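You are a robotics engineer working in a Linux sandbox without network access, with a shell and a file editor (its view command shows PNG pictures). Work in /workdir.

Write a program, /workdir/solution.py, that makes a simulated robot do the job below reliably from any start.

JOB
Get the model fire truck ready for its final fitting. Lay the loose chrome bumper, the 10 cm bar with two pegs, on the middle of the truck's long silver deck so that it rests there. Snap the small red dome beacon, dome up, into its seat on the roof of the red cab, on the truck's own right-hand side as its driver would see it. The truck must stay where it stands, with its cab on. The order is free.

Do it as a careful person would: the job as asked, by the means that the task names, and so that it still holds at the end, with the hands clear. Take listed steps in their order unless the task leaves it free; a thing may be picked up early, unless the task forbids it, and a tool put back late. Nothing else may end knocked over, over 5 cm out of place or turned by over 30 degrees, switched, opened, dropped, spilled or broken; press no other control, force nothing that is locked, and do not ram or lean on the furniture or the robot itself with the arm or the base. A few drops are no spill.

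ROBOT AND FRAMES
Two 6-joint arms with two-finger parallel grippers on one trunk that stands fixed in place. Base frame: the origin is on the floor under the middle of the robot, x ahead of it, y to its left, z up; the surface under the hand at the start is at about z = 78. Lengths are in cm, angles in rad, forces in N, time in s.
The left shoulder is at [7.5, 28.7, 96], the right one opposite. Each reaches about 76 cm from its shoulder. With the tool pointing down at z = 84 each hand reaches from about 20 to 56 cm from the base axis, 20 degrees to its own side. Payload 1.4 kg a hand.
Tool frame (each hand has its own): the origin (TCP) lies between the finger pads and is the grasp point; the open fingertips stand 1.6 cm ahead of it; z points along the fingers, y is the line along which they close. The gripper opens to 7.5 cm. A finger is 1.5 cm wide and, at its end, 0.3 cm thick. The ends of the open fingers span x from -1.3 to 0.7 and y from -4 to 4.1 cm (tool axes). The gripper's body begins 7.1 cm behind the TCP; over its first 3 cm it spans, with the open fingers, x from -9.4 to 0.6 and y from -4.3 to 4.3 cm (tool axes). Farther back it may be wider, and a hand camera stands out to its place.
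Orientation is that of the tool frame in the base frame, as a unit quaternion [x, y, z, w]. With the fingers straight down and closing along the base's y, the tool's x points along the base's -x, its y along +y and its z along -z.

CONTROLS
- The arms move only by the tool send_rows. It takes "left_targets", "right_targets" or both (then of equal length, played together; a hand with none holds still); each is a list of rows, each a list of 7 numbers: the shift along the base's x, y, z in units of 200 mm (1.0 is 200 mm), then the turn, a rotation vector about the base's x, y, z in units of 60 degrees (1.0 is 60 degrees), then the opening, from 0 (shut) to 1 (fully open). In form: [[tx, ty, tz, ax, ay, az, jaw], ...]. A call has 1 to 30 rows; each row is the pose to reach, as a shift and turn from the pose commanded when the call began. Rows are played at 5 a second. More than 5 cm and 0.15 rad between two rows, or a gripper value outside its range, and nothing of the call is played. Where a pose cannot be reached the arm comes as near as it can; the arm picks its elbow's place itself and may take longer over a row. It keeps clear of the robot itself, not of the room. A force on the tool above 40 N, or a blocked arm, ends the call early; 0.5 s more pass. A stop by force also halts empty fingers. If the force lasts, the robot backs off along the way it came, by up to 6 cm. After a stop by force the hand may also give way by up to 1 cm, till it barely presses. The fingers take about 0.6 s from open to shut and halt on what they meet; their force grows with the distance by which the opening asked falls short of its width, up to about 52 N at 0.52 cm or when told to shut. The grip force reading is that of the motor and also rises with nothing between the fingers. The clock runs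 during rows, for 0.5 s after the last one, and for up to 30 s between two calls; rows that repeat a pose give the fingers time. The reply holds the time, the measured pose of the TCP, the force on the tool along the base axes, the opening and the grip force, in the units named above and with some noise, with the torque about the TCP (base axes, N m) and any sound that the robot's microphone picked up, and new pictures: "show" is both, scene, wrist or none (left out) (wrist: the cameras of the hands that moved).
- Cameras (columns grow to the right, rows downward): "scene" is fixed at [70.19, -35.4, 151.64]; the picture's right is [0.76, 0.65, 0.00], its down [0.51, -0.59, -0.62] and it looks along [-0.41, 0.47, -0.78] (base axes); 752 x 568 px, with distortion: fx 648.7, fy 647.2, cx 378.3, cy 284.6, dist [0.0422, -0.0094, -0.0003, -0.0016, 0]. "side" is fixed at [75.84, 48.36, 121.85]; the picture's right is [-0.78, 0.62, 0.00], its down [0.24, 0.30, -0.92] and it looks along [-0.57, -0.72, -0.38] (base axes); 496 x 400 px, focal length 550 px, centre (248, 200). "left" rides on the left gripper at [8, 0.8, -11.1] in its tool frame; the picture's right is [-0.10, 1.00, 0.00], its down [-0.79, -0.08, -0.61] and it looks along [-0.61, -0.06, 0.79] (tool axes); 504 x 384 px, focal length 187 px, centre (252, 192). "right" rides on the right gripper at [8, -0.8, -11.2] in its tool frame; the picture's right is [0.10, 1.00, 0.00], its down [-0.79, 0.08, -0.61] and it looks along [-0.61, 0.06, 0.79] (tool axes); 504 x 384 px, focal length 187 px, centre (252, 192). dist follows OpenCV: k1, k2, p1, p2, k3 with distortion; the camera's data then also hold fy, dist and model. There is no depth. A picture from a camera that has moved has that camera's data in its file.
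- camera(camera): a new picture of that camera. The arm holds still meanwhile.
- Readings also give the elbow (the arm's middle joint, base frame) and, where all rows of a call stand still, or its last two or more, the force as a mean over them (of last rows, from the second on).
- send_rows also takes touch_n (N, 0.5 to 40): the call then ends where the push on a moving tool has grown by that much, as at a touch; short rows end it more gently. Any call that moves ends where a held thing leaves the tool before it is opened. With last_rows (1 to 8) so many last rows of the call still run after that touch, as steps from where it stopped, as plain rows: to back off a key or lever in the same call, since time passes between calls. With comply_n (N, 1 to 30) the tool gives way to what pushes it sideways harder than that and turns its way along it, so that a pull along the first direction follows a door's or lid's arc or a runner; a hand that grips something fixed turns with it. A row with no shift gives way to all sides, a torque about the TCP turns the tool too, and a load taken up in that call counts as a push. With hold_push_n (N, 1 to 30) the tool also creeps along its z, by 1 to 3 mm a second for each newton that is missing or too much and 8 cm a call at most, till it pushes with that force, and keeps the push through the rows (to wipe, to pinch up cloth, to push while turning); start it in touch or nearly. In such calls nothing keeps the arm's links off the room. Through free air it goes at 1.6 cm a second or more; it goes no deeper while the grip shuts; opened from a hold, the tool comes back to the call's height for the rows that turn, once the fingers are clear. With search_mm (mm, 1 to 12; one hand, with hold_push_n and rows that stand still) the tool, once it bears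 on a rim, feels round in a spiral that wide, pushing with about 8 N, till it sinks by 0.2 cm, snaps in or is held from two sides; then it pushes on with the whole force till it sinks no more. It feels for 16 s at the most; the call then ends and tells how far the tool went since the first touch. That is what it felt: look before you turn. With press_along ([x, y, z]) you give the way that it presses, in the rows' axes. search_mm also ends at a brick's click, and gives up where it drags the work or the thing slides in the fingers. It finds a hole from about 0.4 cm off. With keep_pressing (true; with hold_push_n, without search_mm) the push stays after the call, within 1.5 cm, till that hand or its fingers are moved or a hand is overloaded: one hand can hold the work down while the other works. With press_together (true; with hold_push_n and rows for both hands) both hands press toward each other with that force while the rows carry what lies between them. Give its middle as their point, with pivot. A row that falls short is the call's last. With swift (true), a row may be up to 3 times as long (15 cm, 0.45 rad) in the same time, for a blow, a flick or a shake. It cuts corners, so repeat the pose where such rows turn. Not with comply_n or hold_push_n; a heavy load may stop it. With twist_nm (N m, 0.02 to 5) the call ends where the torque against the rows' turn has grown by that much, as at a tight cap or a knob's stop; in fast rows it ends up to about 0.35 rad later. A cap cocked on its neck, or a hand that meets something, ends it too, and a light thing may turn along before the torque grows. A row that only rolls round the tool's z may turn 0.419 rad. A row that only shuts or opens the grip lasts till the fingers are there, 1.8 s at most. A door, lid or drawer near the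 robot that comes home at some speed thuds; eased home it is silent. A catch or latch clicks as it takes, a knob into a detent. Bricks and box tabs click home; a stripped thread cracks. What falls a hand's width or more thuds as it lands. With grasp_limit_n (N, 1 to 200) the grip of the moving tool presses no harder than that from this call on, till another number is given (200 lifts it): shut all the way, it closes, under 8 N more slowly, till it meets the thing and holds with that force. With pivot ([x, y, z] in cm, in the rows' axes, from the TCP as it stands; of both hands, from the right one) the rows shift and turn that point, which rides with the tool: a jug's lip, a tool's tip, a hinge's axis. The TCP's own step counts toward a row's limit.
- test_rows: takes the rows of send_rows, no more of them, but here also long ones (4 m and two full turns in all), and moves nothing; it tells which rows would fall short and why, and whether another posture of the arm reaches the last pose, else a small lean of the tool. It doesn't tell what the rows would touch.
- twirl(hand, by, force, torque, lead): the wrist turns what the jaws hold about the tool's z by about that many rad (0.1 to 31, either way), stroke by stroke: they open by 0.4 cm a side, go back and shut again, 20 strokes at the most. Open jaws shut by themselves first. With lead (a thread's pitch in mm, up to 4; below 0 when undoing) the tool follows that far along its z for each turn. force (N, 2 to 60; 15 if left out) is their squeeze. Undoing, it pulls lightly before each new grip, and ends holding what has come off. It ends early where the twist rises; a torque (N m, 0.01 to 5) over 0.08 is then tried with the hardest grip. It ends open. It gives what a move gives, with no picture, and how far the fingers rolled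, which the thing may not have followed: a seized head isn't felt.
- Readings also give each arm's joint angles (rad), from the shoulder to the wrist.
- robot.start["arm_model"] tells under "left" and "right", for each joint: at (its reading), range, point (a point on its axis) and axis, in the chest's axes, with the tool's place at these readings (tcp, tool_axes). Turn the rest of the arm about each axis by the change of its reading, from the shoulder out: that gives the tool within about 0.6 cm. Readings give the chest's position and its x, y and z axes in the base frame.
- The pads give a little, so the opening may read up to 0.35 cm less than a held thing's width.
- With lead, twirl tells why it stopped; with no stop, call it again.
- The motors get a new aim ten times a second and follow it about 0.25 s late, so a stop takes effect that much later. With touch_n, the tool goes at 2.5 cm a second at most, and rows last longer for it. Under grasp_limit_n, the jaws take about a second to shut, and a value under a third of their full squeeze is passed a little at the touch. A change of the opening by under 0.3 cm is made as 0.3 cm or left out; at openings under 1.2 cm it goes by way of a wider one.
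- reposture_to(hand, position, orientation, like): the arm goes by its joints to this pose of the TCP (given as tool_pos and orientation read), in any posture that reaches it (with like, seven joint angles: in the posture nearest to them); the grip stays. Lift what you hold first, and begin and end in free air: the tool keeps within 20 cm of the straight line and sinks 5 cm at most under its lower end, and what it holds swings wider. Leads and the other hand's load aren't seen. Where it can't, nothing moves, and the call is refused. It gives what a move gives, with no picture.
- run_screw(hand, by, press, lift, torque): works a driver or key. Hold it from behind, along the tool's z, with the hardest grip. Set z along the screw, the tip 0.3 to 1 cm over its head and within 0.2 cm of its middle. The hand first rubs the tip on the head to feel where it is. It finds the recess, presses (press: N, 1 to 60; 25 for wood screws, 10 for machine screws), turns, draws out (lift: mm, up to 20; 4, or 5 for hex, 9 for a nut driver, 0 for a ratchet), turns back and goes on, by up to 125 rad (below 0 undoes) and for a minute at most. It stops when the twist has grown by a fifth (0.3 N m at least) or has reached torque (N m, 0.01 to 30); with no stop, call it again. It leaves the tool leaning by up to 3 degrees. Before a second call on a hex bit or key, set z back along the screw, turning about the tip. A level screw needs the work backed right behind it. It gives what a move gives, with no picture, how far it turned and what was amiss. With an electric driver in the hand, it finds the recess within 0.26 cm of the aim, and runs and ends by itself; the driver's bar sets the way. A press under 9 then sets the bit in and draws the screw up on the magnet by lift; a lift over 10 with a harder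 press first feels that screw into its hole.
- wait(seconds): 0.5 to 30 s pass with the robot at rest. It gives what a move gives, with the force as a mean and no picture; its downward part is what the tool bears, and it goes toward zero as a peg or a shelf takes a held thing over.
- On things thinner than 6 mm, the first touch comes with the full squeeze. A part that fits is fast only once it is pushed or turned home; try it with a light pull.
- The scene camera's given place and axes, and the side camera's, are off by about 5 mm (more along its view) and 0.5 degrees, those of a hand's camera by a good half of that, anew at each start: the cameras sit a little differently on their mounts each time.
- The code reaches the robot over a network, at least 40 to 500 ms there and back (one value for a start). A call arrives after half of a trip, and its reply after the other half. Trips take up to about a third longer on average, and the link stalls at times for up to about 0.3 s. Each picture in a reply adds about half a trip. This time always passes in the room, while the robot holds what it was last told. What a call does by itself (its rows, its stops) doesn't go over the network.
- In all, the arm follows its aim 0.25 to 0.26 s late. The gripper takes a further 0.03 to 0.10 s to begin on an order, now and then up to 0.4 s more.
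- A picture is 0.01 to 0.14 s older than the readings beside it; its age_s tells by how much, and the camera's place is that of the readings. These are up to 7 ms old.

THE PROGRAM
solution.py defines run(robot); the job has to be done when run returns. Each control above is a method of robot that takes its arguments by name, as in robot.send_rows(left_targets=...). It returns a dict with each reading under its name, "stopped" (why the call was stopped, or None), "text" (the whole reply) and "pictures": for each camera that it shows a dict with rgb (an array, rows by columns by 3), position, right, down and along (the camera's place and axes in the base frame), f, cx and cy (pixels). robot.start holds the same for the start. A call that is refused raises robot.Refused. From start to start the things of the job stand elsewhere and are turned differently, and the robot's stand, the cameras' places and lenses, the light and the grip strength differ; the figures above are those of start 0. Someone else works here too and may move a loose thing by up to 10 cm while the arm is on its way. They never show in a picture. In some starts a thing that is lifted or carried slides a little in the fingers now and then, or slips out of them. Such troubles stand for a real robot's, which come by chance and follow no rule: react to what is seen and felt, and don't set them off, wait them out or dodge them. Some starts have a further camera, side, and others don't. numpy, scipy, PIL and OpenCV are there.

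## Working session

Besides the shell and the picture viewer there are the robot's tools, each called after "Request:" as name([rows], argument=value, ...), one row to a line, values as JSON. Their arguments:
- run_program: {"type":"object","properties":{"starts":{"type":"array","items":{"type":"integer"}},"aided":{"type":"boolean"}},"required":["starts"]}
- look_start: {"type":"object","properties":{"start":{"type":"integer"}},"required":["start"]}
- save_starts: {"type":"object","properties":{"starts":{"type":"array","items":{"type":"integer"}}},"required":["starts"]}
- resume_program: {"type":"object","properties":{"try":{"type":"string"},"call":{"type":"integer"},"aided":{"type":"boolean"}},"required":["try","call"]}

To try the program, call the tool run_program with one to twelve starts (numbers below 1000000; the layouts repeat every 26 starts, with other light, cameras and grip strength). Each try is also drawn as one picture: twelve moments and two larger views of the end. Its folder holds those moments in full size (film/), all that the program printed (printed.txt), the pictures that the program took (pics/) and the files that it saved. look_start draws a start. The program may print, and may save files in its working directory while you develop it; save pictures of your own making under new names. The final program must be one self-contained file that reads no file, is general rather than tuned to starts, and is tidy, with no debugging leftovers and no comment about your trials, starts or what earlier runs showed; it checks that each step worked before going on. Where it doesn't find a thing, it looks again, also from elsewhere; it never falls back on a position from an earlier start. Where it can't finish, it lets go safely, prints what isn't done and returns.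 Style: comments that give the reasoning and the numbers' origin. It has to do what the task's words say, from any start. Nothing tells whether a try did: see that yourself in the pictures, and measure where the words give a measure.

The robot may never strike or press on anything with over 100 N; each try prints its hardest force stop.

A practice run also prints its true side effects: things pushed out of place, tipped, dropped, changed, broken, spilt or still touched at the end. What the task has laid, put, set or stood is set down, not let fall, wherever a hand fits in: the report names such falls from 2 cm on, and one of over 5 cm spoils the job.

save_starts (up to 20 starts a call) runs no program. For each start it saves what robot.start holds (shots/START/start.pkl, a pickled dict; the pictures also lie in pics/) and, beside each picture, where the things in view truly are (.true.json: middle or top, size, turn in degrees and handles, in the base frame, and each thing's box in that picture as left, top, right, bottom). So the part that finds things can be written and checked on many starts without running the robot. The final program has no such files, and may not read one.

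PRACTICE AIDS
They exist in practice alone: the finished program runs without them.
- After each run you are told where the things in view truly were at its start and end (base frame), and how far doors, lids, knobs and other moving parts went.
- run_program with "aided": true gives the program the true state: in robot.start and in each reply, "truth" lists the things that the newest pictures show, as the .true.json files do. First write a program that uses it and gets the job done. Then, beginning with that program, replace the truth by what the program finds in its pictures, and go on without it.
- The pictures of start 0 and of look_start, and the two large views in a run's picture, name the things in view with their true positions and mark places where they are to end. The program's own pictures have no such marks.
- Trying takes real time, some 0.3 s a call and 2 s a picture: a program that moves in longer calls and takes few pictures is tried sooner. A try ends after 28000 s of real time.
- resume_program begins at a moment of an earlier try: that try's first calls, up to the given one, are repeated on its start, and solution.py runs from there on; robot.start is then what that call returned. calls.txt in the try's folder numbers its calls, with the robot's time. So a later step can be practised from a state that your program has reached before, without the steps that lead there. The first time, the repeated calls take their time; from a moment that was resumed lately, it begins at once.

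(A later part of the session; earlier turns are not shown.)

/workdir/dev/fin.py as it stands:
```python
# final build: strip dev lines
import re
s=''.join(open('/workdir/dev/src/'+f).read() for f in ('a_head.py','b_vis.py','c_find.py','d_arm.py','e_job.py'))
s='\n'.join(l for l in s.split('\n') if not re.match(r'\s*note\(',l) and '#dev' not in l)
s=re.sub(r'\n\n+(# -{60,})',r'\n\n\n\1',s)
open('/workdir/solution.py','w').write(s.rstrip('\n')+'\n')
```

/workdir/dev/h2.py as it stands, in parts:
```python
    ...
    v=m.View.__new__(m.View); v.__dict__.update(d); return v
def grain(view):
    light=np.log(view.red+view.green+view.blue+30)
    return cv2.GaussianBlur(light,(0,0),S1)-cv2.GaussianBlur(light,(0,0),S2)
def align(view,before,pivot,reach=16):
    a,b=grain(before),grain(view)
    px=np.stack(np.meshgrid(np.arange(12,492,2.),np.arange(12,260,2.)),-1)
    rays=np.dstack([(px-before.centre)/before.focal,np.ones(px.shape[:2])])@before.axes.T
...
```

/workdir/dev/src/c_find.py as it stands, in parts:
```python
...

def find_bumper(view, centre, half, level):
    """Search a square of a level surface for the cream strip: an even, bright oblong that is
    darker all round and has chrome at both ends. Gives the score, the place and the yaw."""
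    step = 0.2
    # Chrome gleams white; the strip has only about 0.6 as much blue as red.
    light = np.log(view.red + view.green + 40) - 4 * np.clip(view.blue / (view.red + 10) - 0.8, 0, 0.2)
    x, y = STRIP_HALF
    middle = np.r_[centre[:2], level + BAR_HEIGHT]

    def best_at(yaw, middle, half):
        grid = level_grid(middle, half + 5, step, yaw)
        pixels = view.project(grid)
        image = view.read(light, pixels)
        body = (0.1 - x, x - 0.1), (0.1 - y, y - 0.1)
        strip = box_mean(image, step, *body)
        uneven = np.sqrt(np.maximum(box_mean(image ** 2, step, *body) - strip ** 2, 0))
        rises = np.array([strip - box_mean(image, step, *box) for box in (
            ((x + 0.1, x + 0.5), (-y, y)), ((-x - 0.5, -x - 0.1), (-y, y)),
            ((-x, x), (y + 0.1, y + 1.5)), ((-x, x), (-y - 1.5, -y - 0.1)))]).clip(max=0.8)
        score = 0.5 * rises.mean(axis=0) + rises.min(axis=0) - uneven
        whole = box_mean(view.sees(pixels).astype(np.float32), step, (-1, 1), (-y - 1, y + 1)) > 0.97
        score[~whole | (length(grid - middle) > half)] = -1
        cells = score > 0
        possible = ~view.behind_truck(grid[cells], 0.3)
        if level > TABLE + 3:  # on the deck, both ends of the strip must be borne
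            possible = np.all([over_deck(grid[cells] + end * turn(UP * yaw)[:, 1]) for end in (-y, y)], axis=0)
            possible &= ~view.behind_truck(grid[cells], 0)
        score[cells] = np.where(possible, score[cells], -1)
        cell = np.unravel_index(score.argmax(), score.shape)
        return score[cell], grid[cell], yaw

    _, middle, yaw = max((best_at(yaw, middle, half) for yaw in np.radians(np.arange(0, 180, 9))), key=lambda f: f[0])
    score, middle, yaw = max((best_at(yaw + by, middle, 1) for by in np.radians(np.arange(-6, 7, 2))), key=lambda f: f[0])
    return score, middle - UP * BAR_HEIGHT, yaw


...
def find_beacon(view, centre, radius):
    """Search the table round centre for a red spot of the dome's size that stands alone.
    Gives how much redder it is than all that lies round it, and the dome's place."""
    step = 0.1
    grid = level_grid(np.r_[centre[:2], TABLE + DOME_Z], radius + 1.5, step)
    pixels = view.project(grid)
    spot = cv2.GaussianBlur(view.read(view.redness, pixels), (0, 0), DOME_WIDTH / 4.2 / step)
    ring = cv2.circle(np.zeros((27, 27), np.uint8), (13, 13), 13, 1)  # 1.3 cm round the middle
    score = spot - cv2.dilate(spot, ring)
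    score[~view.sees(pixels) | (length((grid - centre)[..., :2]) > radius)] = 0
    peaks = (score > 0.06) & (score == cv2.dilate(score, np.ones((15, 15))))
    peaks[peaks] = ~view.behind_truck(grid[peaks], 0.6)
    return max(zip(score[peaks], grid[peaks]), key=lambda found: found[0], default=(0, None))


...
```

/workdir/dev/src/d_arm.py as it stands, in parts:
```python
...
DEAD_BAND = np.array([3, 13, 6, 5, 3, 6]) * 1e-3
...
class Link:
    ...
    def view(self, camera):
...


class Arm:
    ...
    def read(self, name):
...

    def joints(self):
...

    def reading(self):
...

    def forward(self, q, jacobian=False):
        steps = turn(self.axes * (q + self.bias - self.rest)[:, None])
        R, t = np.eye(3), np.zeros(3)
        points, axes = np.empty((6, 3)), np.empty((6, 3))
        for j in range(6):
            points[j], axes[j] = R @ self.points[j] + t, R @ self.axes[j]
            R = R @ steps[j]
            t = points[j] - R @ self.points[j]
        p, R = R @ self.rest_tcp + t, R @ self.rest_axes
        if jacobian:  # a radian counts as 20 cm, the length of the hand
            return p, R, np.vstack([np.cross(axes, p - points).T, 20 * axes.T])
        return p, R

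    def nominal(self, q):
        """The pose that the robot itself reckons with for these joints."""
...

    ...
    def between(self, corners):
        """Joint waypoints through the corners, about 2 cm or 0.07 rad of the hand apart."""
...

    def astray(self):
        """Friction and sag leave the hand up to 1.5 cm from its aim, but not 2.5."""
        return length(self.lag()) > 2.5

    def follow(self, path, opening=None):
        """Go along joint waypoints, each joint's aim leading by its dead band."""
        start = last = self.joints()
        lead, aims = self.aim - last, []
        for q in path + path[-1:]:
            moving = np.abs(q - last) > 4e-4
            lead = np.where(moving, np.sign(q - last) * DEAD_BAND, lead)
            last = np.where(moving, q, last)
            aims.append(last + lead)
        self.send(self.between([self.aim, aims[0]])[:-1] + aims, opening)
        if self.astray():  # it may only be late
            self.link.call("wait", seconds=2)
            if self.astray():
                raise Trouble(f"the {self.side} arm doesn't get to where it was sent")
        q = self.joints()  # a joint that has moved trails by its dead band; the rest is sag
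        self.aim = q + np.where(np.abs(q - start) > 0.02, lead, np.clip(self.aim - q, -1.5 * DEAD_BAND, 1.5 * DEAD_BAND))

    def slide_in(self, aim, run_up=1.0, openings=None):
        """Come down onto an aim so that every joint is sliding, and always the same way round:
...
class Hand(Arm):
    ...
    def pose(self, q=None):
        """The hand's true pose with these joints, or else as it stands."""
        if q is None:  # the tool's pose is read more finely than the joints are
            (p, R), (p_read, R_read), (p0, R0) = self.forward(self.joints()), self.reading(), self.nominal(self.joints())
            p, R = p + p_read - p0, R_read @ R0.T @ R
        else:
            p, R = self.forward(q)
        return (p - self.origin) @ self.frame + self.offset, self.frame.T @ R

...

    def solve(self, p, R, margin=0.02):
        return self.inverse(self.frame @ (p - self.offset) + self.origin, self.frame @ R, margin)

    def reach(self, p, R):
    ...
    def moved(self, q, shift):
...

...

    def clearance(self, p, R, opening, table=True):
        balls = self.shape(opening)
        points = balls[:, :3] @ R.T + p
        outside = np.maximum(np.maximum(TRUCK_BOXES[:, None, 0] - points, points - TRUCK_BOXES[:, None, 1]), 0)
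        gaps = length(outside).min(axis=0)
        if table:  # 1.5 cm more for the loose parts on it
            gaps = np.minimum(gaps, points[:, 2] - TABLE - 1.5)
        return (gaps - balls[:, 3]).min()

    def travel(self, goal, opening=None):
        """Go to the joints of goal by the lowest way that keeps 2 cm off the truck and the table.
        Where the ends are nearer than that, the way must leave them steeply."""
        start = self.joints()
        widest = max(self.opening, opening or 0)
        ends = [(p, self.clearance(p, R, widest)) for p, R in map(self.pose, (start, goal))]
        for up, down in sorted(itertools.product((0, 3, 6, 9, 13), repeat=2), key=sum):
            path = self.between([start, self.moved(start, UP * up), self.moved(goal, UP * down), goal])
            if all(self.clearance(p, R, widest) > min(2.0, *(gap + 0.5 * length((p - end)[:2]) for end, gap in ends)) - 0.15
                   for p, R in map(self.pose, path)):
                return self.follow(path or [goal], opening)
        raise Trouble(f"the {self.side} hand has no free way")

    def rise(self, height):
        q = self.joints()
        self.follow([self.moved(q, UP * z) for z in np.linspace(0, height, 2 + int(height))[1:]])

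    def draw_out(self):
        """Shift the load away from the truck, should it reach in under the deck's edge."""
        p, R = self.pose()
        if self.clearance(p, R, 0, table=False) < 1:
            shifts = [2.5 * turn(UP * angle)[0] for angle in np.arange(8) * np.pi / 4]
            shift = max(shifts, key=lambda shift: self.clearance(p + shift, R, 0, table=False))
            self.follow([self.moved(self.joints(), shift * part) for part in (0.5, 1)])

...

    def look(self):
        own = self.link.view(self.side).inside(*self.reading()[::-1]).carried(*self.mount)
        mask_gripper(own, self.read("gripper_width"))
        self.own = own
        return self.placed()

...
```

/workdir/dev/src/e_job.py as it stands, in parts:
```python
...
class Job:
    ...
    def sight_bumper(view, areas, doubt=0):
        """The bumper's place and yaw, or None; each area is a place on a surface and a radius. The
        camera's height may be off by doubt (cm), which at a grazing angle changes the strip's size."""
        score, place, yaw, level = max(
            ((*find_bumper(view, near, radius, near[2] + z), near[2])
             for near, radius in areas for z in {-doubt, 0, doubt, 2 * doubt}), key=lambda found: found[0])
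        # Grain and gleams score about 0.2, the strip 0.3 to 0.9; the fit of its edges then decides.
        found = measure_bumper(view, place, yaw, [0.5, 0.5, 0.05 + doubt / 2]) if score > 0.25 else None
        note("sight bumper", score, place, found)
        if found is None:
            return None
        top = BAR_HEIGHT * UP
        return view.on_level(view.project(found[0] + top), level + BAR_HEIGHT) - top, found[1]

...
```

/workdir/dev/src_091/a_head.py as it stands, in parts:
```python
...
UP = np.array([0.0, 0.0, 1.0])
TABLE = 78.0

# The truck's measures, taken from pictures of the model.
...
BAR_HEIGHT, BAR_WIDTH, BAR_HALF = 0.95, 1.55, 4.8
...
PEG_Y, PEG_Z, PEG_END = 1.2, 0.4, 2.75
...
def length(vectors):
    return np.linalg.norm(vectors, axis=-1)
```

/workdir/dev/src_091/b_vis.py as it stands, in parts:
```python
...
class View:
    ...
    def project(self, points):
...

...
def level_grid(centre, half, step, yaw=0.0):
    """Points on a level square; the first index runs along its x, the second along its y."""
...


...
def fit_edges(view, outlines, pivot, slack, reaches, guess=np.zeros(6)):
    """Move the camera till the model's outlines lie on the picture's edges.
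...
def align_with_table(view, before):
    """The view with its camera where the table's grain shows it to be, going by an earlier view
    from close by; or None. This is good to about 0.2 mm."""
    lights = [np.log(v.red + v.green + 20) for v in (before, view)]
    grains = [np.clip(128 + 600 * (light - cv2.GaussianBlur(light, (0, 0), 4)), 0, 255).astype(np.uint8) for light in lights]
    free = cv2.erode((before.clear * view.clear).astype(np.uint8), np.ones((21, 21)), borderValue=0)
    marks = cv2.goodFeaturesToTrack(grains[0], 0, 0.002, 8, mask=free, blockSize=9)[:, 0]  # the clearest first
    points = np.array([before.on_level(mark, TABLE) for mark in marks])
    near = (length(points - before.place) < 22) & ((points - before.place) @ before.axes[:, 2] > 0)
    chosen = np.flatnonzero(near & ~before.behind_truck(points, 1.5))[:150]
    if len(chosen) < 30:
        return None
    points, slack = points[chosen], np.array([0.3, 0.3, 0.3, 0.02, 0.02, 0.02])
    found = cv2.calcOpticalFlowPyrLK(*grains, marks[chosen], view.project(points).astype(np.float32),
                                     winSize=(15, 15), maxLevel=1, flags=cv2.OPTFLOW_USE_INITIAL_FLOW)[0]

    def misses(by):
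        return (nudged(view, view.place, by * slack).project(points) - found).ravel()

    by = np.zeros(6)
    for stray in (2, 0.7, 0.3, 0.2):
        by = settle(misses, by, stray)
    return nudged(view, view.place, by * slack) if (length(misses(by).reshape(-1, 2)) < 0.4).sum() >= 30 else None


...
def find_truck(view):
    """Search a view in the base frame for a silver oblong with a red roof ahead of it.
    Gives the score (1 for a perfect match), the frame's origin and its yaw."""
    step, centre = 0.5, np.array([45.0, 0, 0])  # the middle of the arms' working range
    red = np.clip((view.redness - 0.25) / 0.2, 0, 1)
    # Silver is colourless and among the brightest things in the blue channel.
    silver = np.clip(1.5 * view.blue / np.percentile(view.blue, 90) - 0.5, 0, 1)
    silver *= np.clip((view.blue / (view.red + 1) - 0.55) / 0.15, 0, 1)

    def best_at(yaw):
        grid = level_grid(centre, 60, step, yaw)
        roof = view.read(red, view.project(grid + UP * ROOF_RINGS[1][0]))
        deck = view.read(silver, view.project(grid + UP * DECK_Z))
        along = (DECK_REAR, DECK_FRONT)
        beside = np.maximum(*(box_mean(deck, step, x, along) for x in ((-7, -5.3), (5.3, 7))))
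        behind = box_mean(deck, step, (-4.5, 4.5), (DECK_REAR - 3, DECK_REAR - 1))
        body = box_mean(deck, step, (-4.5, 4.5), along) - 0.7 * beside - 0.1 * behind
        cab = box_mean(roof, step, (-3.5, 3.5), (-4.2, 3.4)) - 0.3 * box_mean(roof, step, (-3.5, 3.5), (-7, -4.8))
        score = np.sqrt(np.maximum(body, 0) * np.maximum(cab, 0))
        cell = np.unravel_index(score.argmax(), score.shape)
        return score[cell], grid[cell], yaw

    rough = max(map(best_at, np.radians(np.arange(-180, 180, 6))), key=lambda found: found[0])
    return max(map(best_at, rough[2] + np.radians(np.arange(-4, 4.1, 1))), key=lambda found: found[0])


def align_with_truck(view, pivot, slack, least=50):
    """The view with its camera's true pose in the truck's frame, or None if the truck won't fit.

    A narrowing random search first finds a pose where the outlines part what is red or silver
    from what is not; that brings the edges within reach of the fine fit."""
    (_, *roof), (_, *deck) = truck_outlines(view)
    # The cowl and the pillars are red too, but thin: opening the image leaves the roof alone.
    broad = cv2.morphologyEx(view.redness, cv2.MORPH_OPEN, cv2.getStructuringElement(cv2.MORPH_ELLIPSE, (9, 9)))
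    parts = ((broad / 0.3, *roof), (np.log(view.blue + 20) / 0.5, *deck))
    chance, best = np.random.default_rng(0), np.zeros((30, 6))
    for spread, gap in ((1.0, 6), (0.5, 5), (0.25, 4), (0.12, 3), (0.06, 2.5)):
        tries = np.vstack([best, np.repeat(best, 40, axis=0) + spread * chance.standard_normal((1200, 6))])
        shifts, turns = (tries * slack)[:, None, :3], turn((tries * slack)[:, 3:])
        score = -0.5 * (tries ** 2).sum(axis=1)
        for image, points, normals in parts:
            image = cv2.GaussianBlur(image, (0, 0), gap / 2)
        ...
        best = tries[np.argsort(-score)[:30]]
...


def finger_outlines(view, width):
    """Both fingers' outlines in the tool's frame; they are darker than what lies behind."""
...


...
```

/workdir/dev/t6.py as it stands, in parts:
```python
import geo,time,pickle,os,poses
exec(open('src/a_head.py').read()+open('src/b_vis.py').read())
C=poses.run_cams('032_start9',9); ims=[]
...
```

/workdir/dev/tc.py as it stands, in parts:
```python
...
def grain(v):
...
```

```bash
cd /workdir; awk 'length>120{print FNR": "$0}' solution.py; grep -n "def find_truck" -A3 solution.py | head; sed -n 1,12p solution.py
```

```text
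219:     grains = [np.clip(128 + 600 * (light - cv2.GaussianBlur(light, (0, 0), 4)), 0, 255).astype(np.uint8) for light in lights]
321:     return fitted if roof_fits >= 0.55 * roof_seen and roof_fits + deck_fits >= max(0.5 * (roof_seen + deck_seen), least) else None
380:     score, middle, yaw = max((best_at(yaw + by, middle, 1) for by in np.radians(np.arange(-6, 7, 2))), key=lambda f: f[0])
402:         lines = np.array([[(side * x, y + aside, PEG_Z) for x in np.linspace(1.3, PEG_END - 0.2, 12) for y in (-PEG_Y, PEG_Y)]
613:         self.aim = q + np.where(np.abs(q - start) > 0.02, lead, np.clip(self.aim - q, -1.5 * DEAD_BAND, 1.5 * DEAD_BAND))
659:             (p, R), (p_read, R_read), (p0, R0) = self.forward(self.joints()), self.reading(), self.nominal(self.joints())
721:             if all(self.clearance(p, R, widest) > min(2.0, *(gap + 0.5 * length((p - end)[:2]) for end, gap in ends)) - 0.15
762:         slack, reaches = ([0.3, 0.3, 0.3, 0.003, 0.003, 0.003], (8, 6, 4, 3, 2, 2)) if afresh else ([0, 0.05, 0, 0, 0, 0], (2, 2))
271:def find_truck(view):
272-    """Search a view in the base frame for a silver oblong with a red roof ahead of it.
273-    Gives the score (1 for a perfect match), the frame's origin and its yaw."""
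274-    step, centre = 0.5, np.array([45.0, 0, 0])  # the middle of the arms' working range
"""Lay the chrome bumper on the fire truck's deck and snap the beacon into the cab's roof.

The arms' readings are off by millimetres and degrees, so the hand cameras measure each hand
against the truck itself. All places are in cm in the truck's frame: the origin on the floor
under the cab's middle, y the way the truck drives, x to its driver's right, z up.
"""
import collections
import copy
import itertools
import re

import cv2
```

```bash
cd /workdir/dev; python3 - <<'E'
def sub(p,pairs):
    s=open(p).read()
    for a,b in pairs:
        assert s.count(a)==1,(p,a,s.count(a))
        s=s.replace(a,b)
    open(p,'w').write(s)
sub('src/a_head.py',[
('''The arms' readings are off by millimetres and degrees, so the hand cameras measure each hand
against the truck itself. All places are in cm in the truck's frame: the origin on the floor
under the cab's middle, y the way the truck drives, x to its driver's right, z up.
''','''One hand steadies the truck while the other takes the beacon, taps for the seat's hole and presses
till it snaps. Then the bumper is taken, set down on the deck, and checked in a picture.

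The arms' readings are off by millimetres and degrees, so the hand cameras measure each hand
against the truck itself. Places are in cm in the truck's frame: the origin on the floor under the
cab's middle, y the way the truck drives, x to its driver's right, z up. Throughout, p is a hand's
place (its TCP), R its axes and q its arm's joint angles.
'''),
("TABLE = 78.0\n","TABLE = 78.0  # the surface's height, as given\n"),
])
sub('src/b_vis.py',[
('''    lights = [np.log(v.red + v.green + 20) for v in (before, view)]
    grains = [np.clip(128 + 600 * (light - cv2.GaussianBlur(light, (0, 0), 4)), 0, 255).astype(np.uint8) for light in lights]
''','''    def grain(view):
        light = np.log(view.red + view.green + 20)
        return np.clip(128 + 600 * (light - cv2.GaussianBlur(light, (0, 0), 4)), 0, 255).astype(np.uint8)

    grains = grain(before), grain(view)
'''),
('''    marks = cv2.goodFeaturesToTrack(grains[0], 0, 0.002, 8, mask=free, blockSize=9)[:, 0]  # the clearest first
''','''    marks = cv2.goodFeaturesToTrack(grains[0], 0, 0.002, 8, mask=free, blockSize=9)  # the clearest first
    if marks is None:
        return None
    marks = marks[:, 0]
'''),
('''    return fitted if roof_fits >= 0.55 * roof_seen and roof_fits + deck_fits >= max(0.5 * (roof_seen + deck_seen), least) else None
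''','''    enough = roof_fits + deck_fits >= max(0.5 * (roof_seen + deck_seen), least)
    return fitted if enough and roof_fits >= 0.55 * roof_seen else None
'''),
('''    """The view with its camera's true pose in the truck's frame, or None if the truck won't fit.
''','''    """The view with its camera's true pose in the truck's frame, or None unless at least that many
    points of the truck's outline fit. pivot and slack are as for fit_edges.
'''),
])
sub('src/c_find.py',[
('''    _, middle, yaw = max((best_at(yaw, middle, half) for yaw in np.radians(np.arange(0, 180, 9))), key=lambda f: f[0])
    score, middle, yaw = max((best_at(yaw + by, middle, 1) for by in np.radians(np.arange(-6, 7, 2))), key=lambda f: f[0])
    return score, middle - UP * BAR_HEIGHT, yaw
''','''    _, middle, yaw = best_of(best_at(yaw, middle, radius) for yaw in np.radians(np.arange(0, 180, 9)))
    score, middle, yaw = best_of(best_at(yaw + by, middle, 1) for by in np.radians(np.arange(-6, 7, 2)))
    return score, middle - UP * BAR_HEIGHT, yaw
'''),
("def find_bumper(view, centre, half, level):\n    \"\"\"Search a square of a level surface for the cream strip","def find_bumper(view, centre, radius, level):\n    \"\"\"Search a level surface round centre for the cream strip"),
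("def best_at(yaw, middle, half):\n        grid = level_grid(middle, half + 5, step, yaw)","def best_at(yaw, middle, radius):\n        grid = level_grid(middle, radius + 5, step, yaw)"),
("(length(grid - middle) > half)] = -1","(length(grid - middle) > radius)] = -1"),
('''        lines = np.array([[(side * x, y + aside, PEG_Z) for x in np.linspace(1.3, PEG_END - 0.2, 12) for y in (-PEG_Y, PEG_Y)]
                          for aside in (-0.4, 0, 0.4)])
        pixels = fitted.project(lines)
''','''        """How much two thin lines on that side differ from what lies beside them."""
        lines = np.array([(side * x, y, PEG_Z) for x in np.linspace(1.3, PEG_END - 0.2, 12) for y in (-PEG_Y, PEG_Y)])
        pixels = fitted.project(np.array([lines + [0, aside, 0] for aside in (-0.4, 0, 0.4)]))
'''),
('''    return max(zip(score[peaks], grid[peaks]), key=lambda found: found[0], default=(0, None))''','''    return best_of([(0, None), *zip(score[peaks], grid[peaks])])'''),
])
sub('src/b_vis.py',[
('''    rough = max(map(best_at, np.radians(np.arange(-180, 180, 6))), key=lambda found: found[0])
    return max(map(best_at, rough[2] + np.radians(np.arange(-4, 4.1, 1))), key=lambda found: found[0])
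''','''    _, _, rough = best_of(map(best_at, np.radians(np.arange(-180, 180, 6))))
    return best_of(map(best_at, rough + np.radians(np.arange(-4, 4.1, 1))))
'''),])
sub('src/a_head.py',[('''    return np.linalg.norm(vectors, axis=-1)
''','''    return np.linalg.norm(vectors, axis=-1)


def best_of(findings):
    """Each finding begins with its score."""
    return max(findings, key=lambda finding: finding[0])
''')])
sub('src/e_job.py',[('''        score, place, yaw, level = max(
            ((*find_bumper(view, near, radius, near[2] + z), near[2])
             for near, radius in areas for z in {-doubt, 0, doubt, 2 * doubt}), key=lambda found: found[0])
''','''        score, place, yaw, level = best_of((*find_bumper(view, near, radius, near[2] + z), near[2])
                                           for near, radius in areas for z in {-doubt, 0, doubt, 2 * doubt})
''')])
sub('src/d_arm.py',[
('''        q = self.joints()  # a joint that has moved trails by its dead band; the rest is sag
        self.aim = q + np.where(np.abs(q - start) > 0.02, lead, np.clip(self.aim - q, -1.5 * DEAD_BAND, 1.5 * DEAD_BAND))
''','''        q = self.joints()  # a joint that has moved trails by its dead band; the rest is sag
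        kept = np.clip(self.aim - q, -1.5 * DEAD_BAND, 1.5 * DEAD_BAND)
        self.aim = q + np.where(np.abs(q - start) > 0.02, lead, kept)
'''),
('''        if q is None:  # the tool's pose is read more finely than the joints are
            (p, R), (p_read, R_read), (p0, R0) = self.forward(self.joints()), self.reading(), self.nominal(self.joints())
            p, R = p + p_read - p0, R_read @ R0.T @ R
        else:
            p, R = self.forward(q)
''','''        p, R = self.forward(self.joints() if q is None else q)
        if q is None:  # the tool's pose is read more finely than the joints are
            (p_read, R_read), (p0, R0) = self.reading(), self.nominal(self.joints())
            p, R = p + p_read - p0, R_read @ R0.T @ R
'''),
('''        ends = [(p, self.clearance(p, R, widest)) for p, R in map(self.pose, (start, goal))]
        for up, down in sorted(itertools.product((0, 3, 6, 9, 13), repeat=2), key=sum):
            path = self.between([start, self.moved(start, UP * up), self.moved(goal, UP * down), goal])
            if all(self.clearance(p, R, widest) > min(2.0, *(gap + 0.5 * length((p - end)[:2]) for end, gap in ends)) - 0.15
                   for p, R in map(self.pose, path)):
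''','''        ends = [(p, self.clearance(p, R, widest)) for p, R in map(self.pose, (start, goal))]

        def free(q):
            p, R = self.pose(q)
            wanted = min(2.0, *(gap + 0.5 * length((p - end)[:2]) for end, gap in ends))
            return self.clearance(p, R, widest) > wanted - 0.15

        for up, down in sorted(itertools.product((0, 3, 6, 9, 13), repeat=2), key=sum):
            path = self.between([start, self.moved(start, UP * up), self.moved(goal, UP * down), goal])
            if all(map(free, path)):
'''),
('''        slack, reaches = ([0.3, 0.3, 0.3, 0.003, 0.003, 0.003], (8, 6, 4, 3, 2, 2)) if afresh else ([0, 0.05, 0, 0, 0, 0], (2, 2))
        fitted, counts = fit_edges(own, lambda view: finger_outlines(view, width), own.place, np.array(slack), reaches)
''','''        # A hand's camera sits about 3 mm and 0.2 degrees off its given seat.
        slack = np.array([0.3, 0.3, 0.3, 0.003, 0.003, 0.003] if afresh else [0, 0.05, 0, 0, 0, 0])
        reaches = (8, 6, 4, 3, 2, 2) if afresh else (2, 2)
        fitted, counts = fit_edges(own, lambda view: finger_outlines(view, width), own.place, slack, reaches)
'''),
('''        p, R = self.pose()
        slack = np.array([1.2,''','''        p, R = self.pose()
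        # The readings alone are off by up to a centimetre and 6 degrees; once corrected, by a third of that.
        slack = np.array([1.2,'''),
('''    def clearance(self, p, R, opening, table=True):
''','''    def clearance(self, p, R, opening, table=True):
        """How near the hand comes to the truck, and to the table, in this pose."""
'''),
('''    def look(self):
''','''    def look(self):
        """Take a picture with the hand's camera, and give it in the truck's frame."""
'''),
('''    def forward(self, q, jacobian=False):
''','''    def forward(self, q, jacobian=False):
        """The hand's pose with these joint readings, as the robot's arm model tells it."""
'''),
('''    def solve(self, p, R, margin=0.02):
''','''    def solve(self, p, R, margin=0.02):
        """The joints for a true pose, or None."""
'''),
('''    def astray(self):
        """Friction and sag leave''','''    def astray(self):
        """Whether something holds the hand back: friction and sag leave'''),
])
E
python3 fin.py; cd ..; awk 'length>120{print FNR": "$0}' solution.py; python3 -m py_compile solution.py; grep -n "def astray" -A2 solution.py
python3 - <<'E'
# unused names
import ast,re
s=open('/workdir/solution.py').read(); t=ast.parse(s)
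names=set()
for n in ast.walk(t):
    if isinstance(n,(ast.FunctionDef,ast.ClassDef)): names.add(n.name)
    if isinstance(n,ast.Name) and isinstance(n.ctx,ast.Store): names.add(n.id)
    if isinstance(n,ast.arg): names.add(n.arg)
for n in sorted(names):
    if len(re.findall(r'\b%s\b'%n,s))<2: print('once',n)
import builtins
loads={n.id for n in ast.walk(t) if isinstance(n,ast.Name) and isinstance(n.ctx,ast.Load)}
print(loads-names-set(dir(builtins)))
E
```

```text
613:         """Whether something holds the hand back: friction and sag leave the hand up to 1.5 cm from its aim, but not 2.5."""
612:    def astray(self):
613-        """Whether something holds the hand back: friction and sag leave the hand up to 1.5 cm from its aim, but not 2.5."""
614-        return length(self.lag()) > 2.5
{'collections', 'np', 'Rotation', 'trouble', 'refusal', 'copy', 're', 'itertools', 'cv2'}
```

```bash
cd /workdir/dev; python3 - <<'E'
p='src/d_arm.py'; s=open(p).read()
s=s.replace('"""Whether something holds the hand back: friction and sag leave the hand up to 1.5 cm from its aim, but not 2.5."""','"""Whether something holds the hand back: friction and sag leave it only up to 1.5 cm from its aim."""')
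open(p,'w').write(s)
E
./mk.sh
```

```text
(no output)
```

Request:
run_program(starts=[161,173], aided=true)

```text
start 161: the program ran to its end; ended at 167 s after 99 calls; force stops 0; side effects: none; picture: runs/092_start161/film.png
truly, at the start (base frame, cm): chrome bumper middle [51.8, -8.2, 79.4], turned 76.0 degrees; truck deck top [40.2, -3.8, 83.8], turned -90.0 degrees; truck cab middle [40.0, 14.8, 83.8], turned -90.0 degrees; boom rest middle [40.0, 7.4, 85.1], turned -90.0 degrees; front left wheel middle [35.8, 12.5, 80.1], turned to -0.0 degrees (shut 0.0, open 360.0); model fire truck middle [39.9, -2.9, 82.1], turned -90.0 degrees; roof beacon middle [52.0, 12.0, 78.6], turned -90.0 degrees; rear left wheel middle [36.5, -15.4, 80.1], turned to -0.0 degrees (shut 0.0, open 360.0); wax tin middle [60.5, -43.0, 78.7], turned -90.0 degrees; dusting brush middle [55.7, -63.4, 78.5], turned -89.0 degrees; cement brush middle [59.5, -61.1, 78.3], turned -92.0 degrees
truly, at the end (base frame, cm): chrome bumper middle [40.0, -4.0, 85.0], turned 179.0 degrees; truck deck top [40.2, -4.0, 83.8], turned -90.0 degrees; truck cab middle [39.8, 14.7, 83.8], turned -88.0 degrees; rear left wheel middle [36.6, -15.6, 80.1], turned to 5.6 degrees (shut 0.0, open 360.0); roof beacon middle [42.4, 15.1, 87.7], turned -67.0 degrees; front left wheel middle [35.8, 12.3, 80.1], turned to 5.6 degrees (shut 0.0, open 360.0); boom rest middle [40.0, 7.1, 85.1], turned -90.0 degrees; front right wheel middle [44.2, 12.3, 80.1], turned to 5.6 degrees (shut 0.0, open 360.0); wax tin middle [60.5, -43.0, 78.7], turned -90.0 degrees
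truly, parts that move: front left wheel turns from 0 (shut) to 360 (open) degrees: -0 at the start, -0 to 5.7 on the way, 5.6 at the end; rear left wheel turns from 0 (shut) to 360 (open) degrees: -0 at the start, -0 to 5.6 on the way, 5.6 at the end; front right wheel turns from 0 (shut) to 360 (open) degrees: 2.2 at the start, 2.2 to 5.7 on the way, 5.6 at the end
   #62 heard: snap

start 173: the program ran to its end; ended at 407 s after 233 calls; force stops 0; side effects: none; picture: runs/092_start173/film.png
truly, at the start (base frame, cm): chrome bumper middle [62.8, -12.3, 79.2], turned 173.0 degrees; truck deck top [50.2, -3.8, 83.8], turned -90.0 degrees; truck cab middle [50.0, 14.8, 83.8], turned -90.0 degrees; front left wheel middle [45.8, 12.5, 80.1], turned to -0.0 degrees (shut 0.0, open 360.0); boom rest middle [50.0, 7.4, 85.1], turned -90.0 degrees; model fire truck middle [49.9, -2.9, 82.1], turned -90.0 degrees; front right wheel middle [54.2, 12.5, 80.1], turned to -0.0 degrees (shut 0.0, open 360.0); roof beacon middle [62.0, 12.0, 78.6], turned -90.0 degrees; rear left wheel middle [46.5, -15.4, 80.1], turned to -0.0 degrees (shut 0.0, open 360.0); rear right wheel middle [53.4, -15.4, 80.1], turned to -0.0 degrees (shut 0.0, open 360.0)
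truly, at the end (base frame, cm): chrome bumper middle [50.6, -2.9, 85.0], turned -176.0 degrees; truck deck top [50.2, -3.4, 83.8], turned -90.0 degrees; truck cab middle [50.2, 15.3, 83.8], turned -91.0 degrees; roof beacon middle [52.8, 15.7, 87.7], turned -72.0 degrees; front left wheel middle [45.8, 12.9, 80.1], turned to -11.0 degrees (shut 0.0, open 360.0); rear left wheel middle [46.6, -15.0, 80.1], turned to -11.0 degrees (shut 0.0, open 360.0); boom rest middle [50.0, 7.8, 85.1], turned -90.0 degrees; rear right wheel middle [53.5, -15.0, 80.1], turned to -10.8 degrees (shut 0.0, open 360.0); front right wheel middle [54.2, 12.9, 80.1], turned to -10.8 degrees (shut 0.0, open 360.0)
truly, parts that move: front left wheel turns from 0 (shut) to 360 (open) degrees: -0 at the start, -12.1 to -0 on the way, -11 at the end; front right wheel turns from 0 (shut) to 360 (open) degrees: -0 at the start, -11.9 to -0 on the way, -10.8 at the end; rear left wheel turns from 0 (shut) to 360 (open) degrees: -0 at the start, -11 to -0 on the way, -11 at the end; rear right wheel turns from 0 (shut) to 360 (open) degrees: -0 at the start, -11.9 to -0 on the way, -10.8 at the end; boom turns from 0 (shut) to 45 (open) degrees: 0 at the start, 0 to 0 on the way, 0 at the end; boom extension slides from 0 (shut) to 150 (open) mm: 0 at the start, 0 to 0 on the way, 0 at the end
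   #196 heard: snap
```

```bash
cd /workdir/dev; cp -r src src_093; python3 fin.py; grep -n "note\|_truth\|pickle\|open(" ../solution.py; python3 -m py_compile ../solution.py; cp ../solution.py final_093.py
```

```text
(no output)
```

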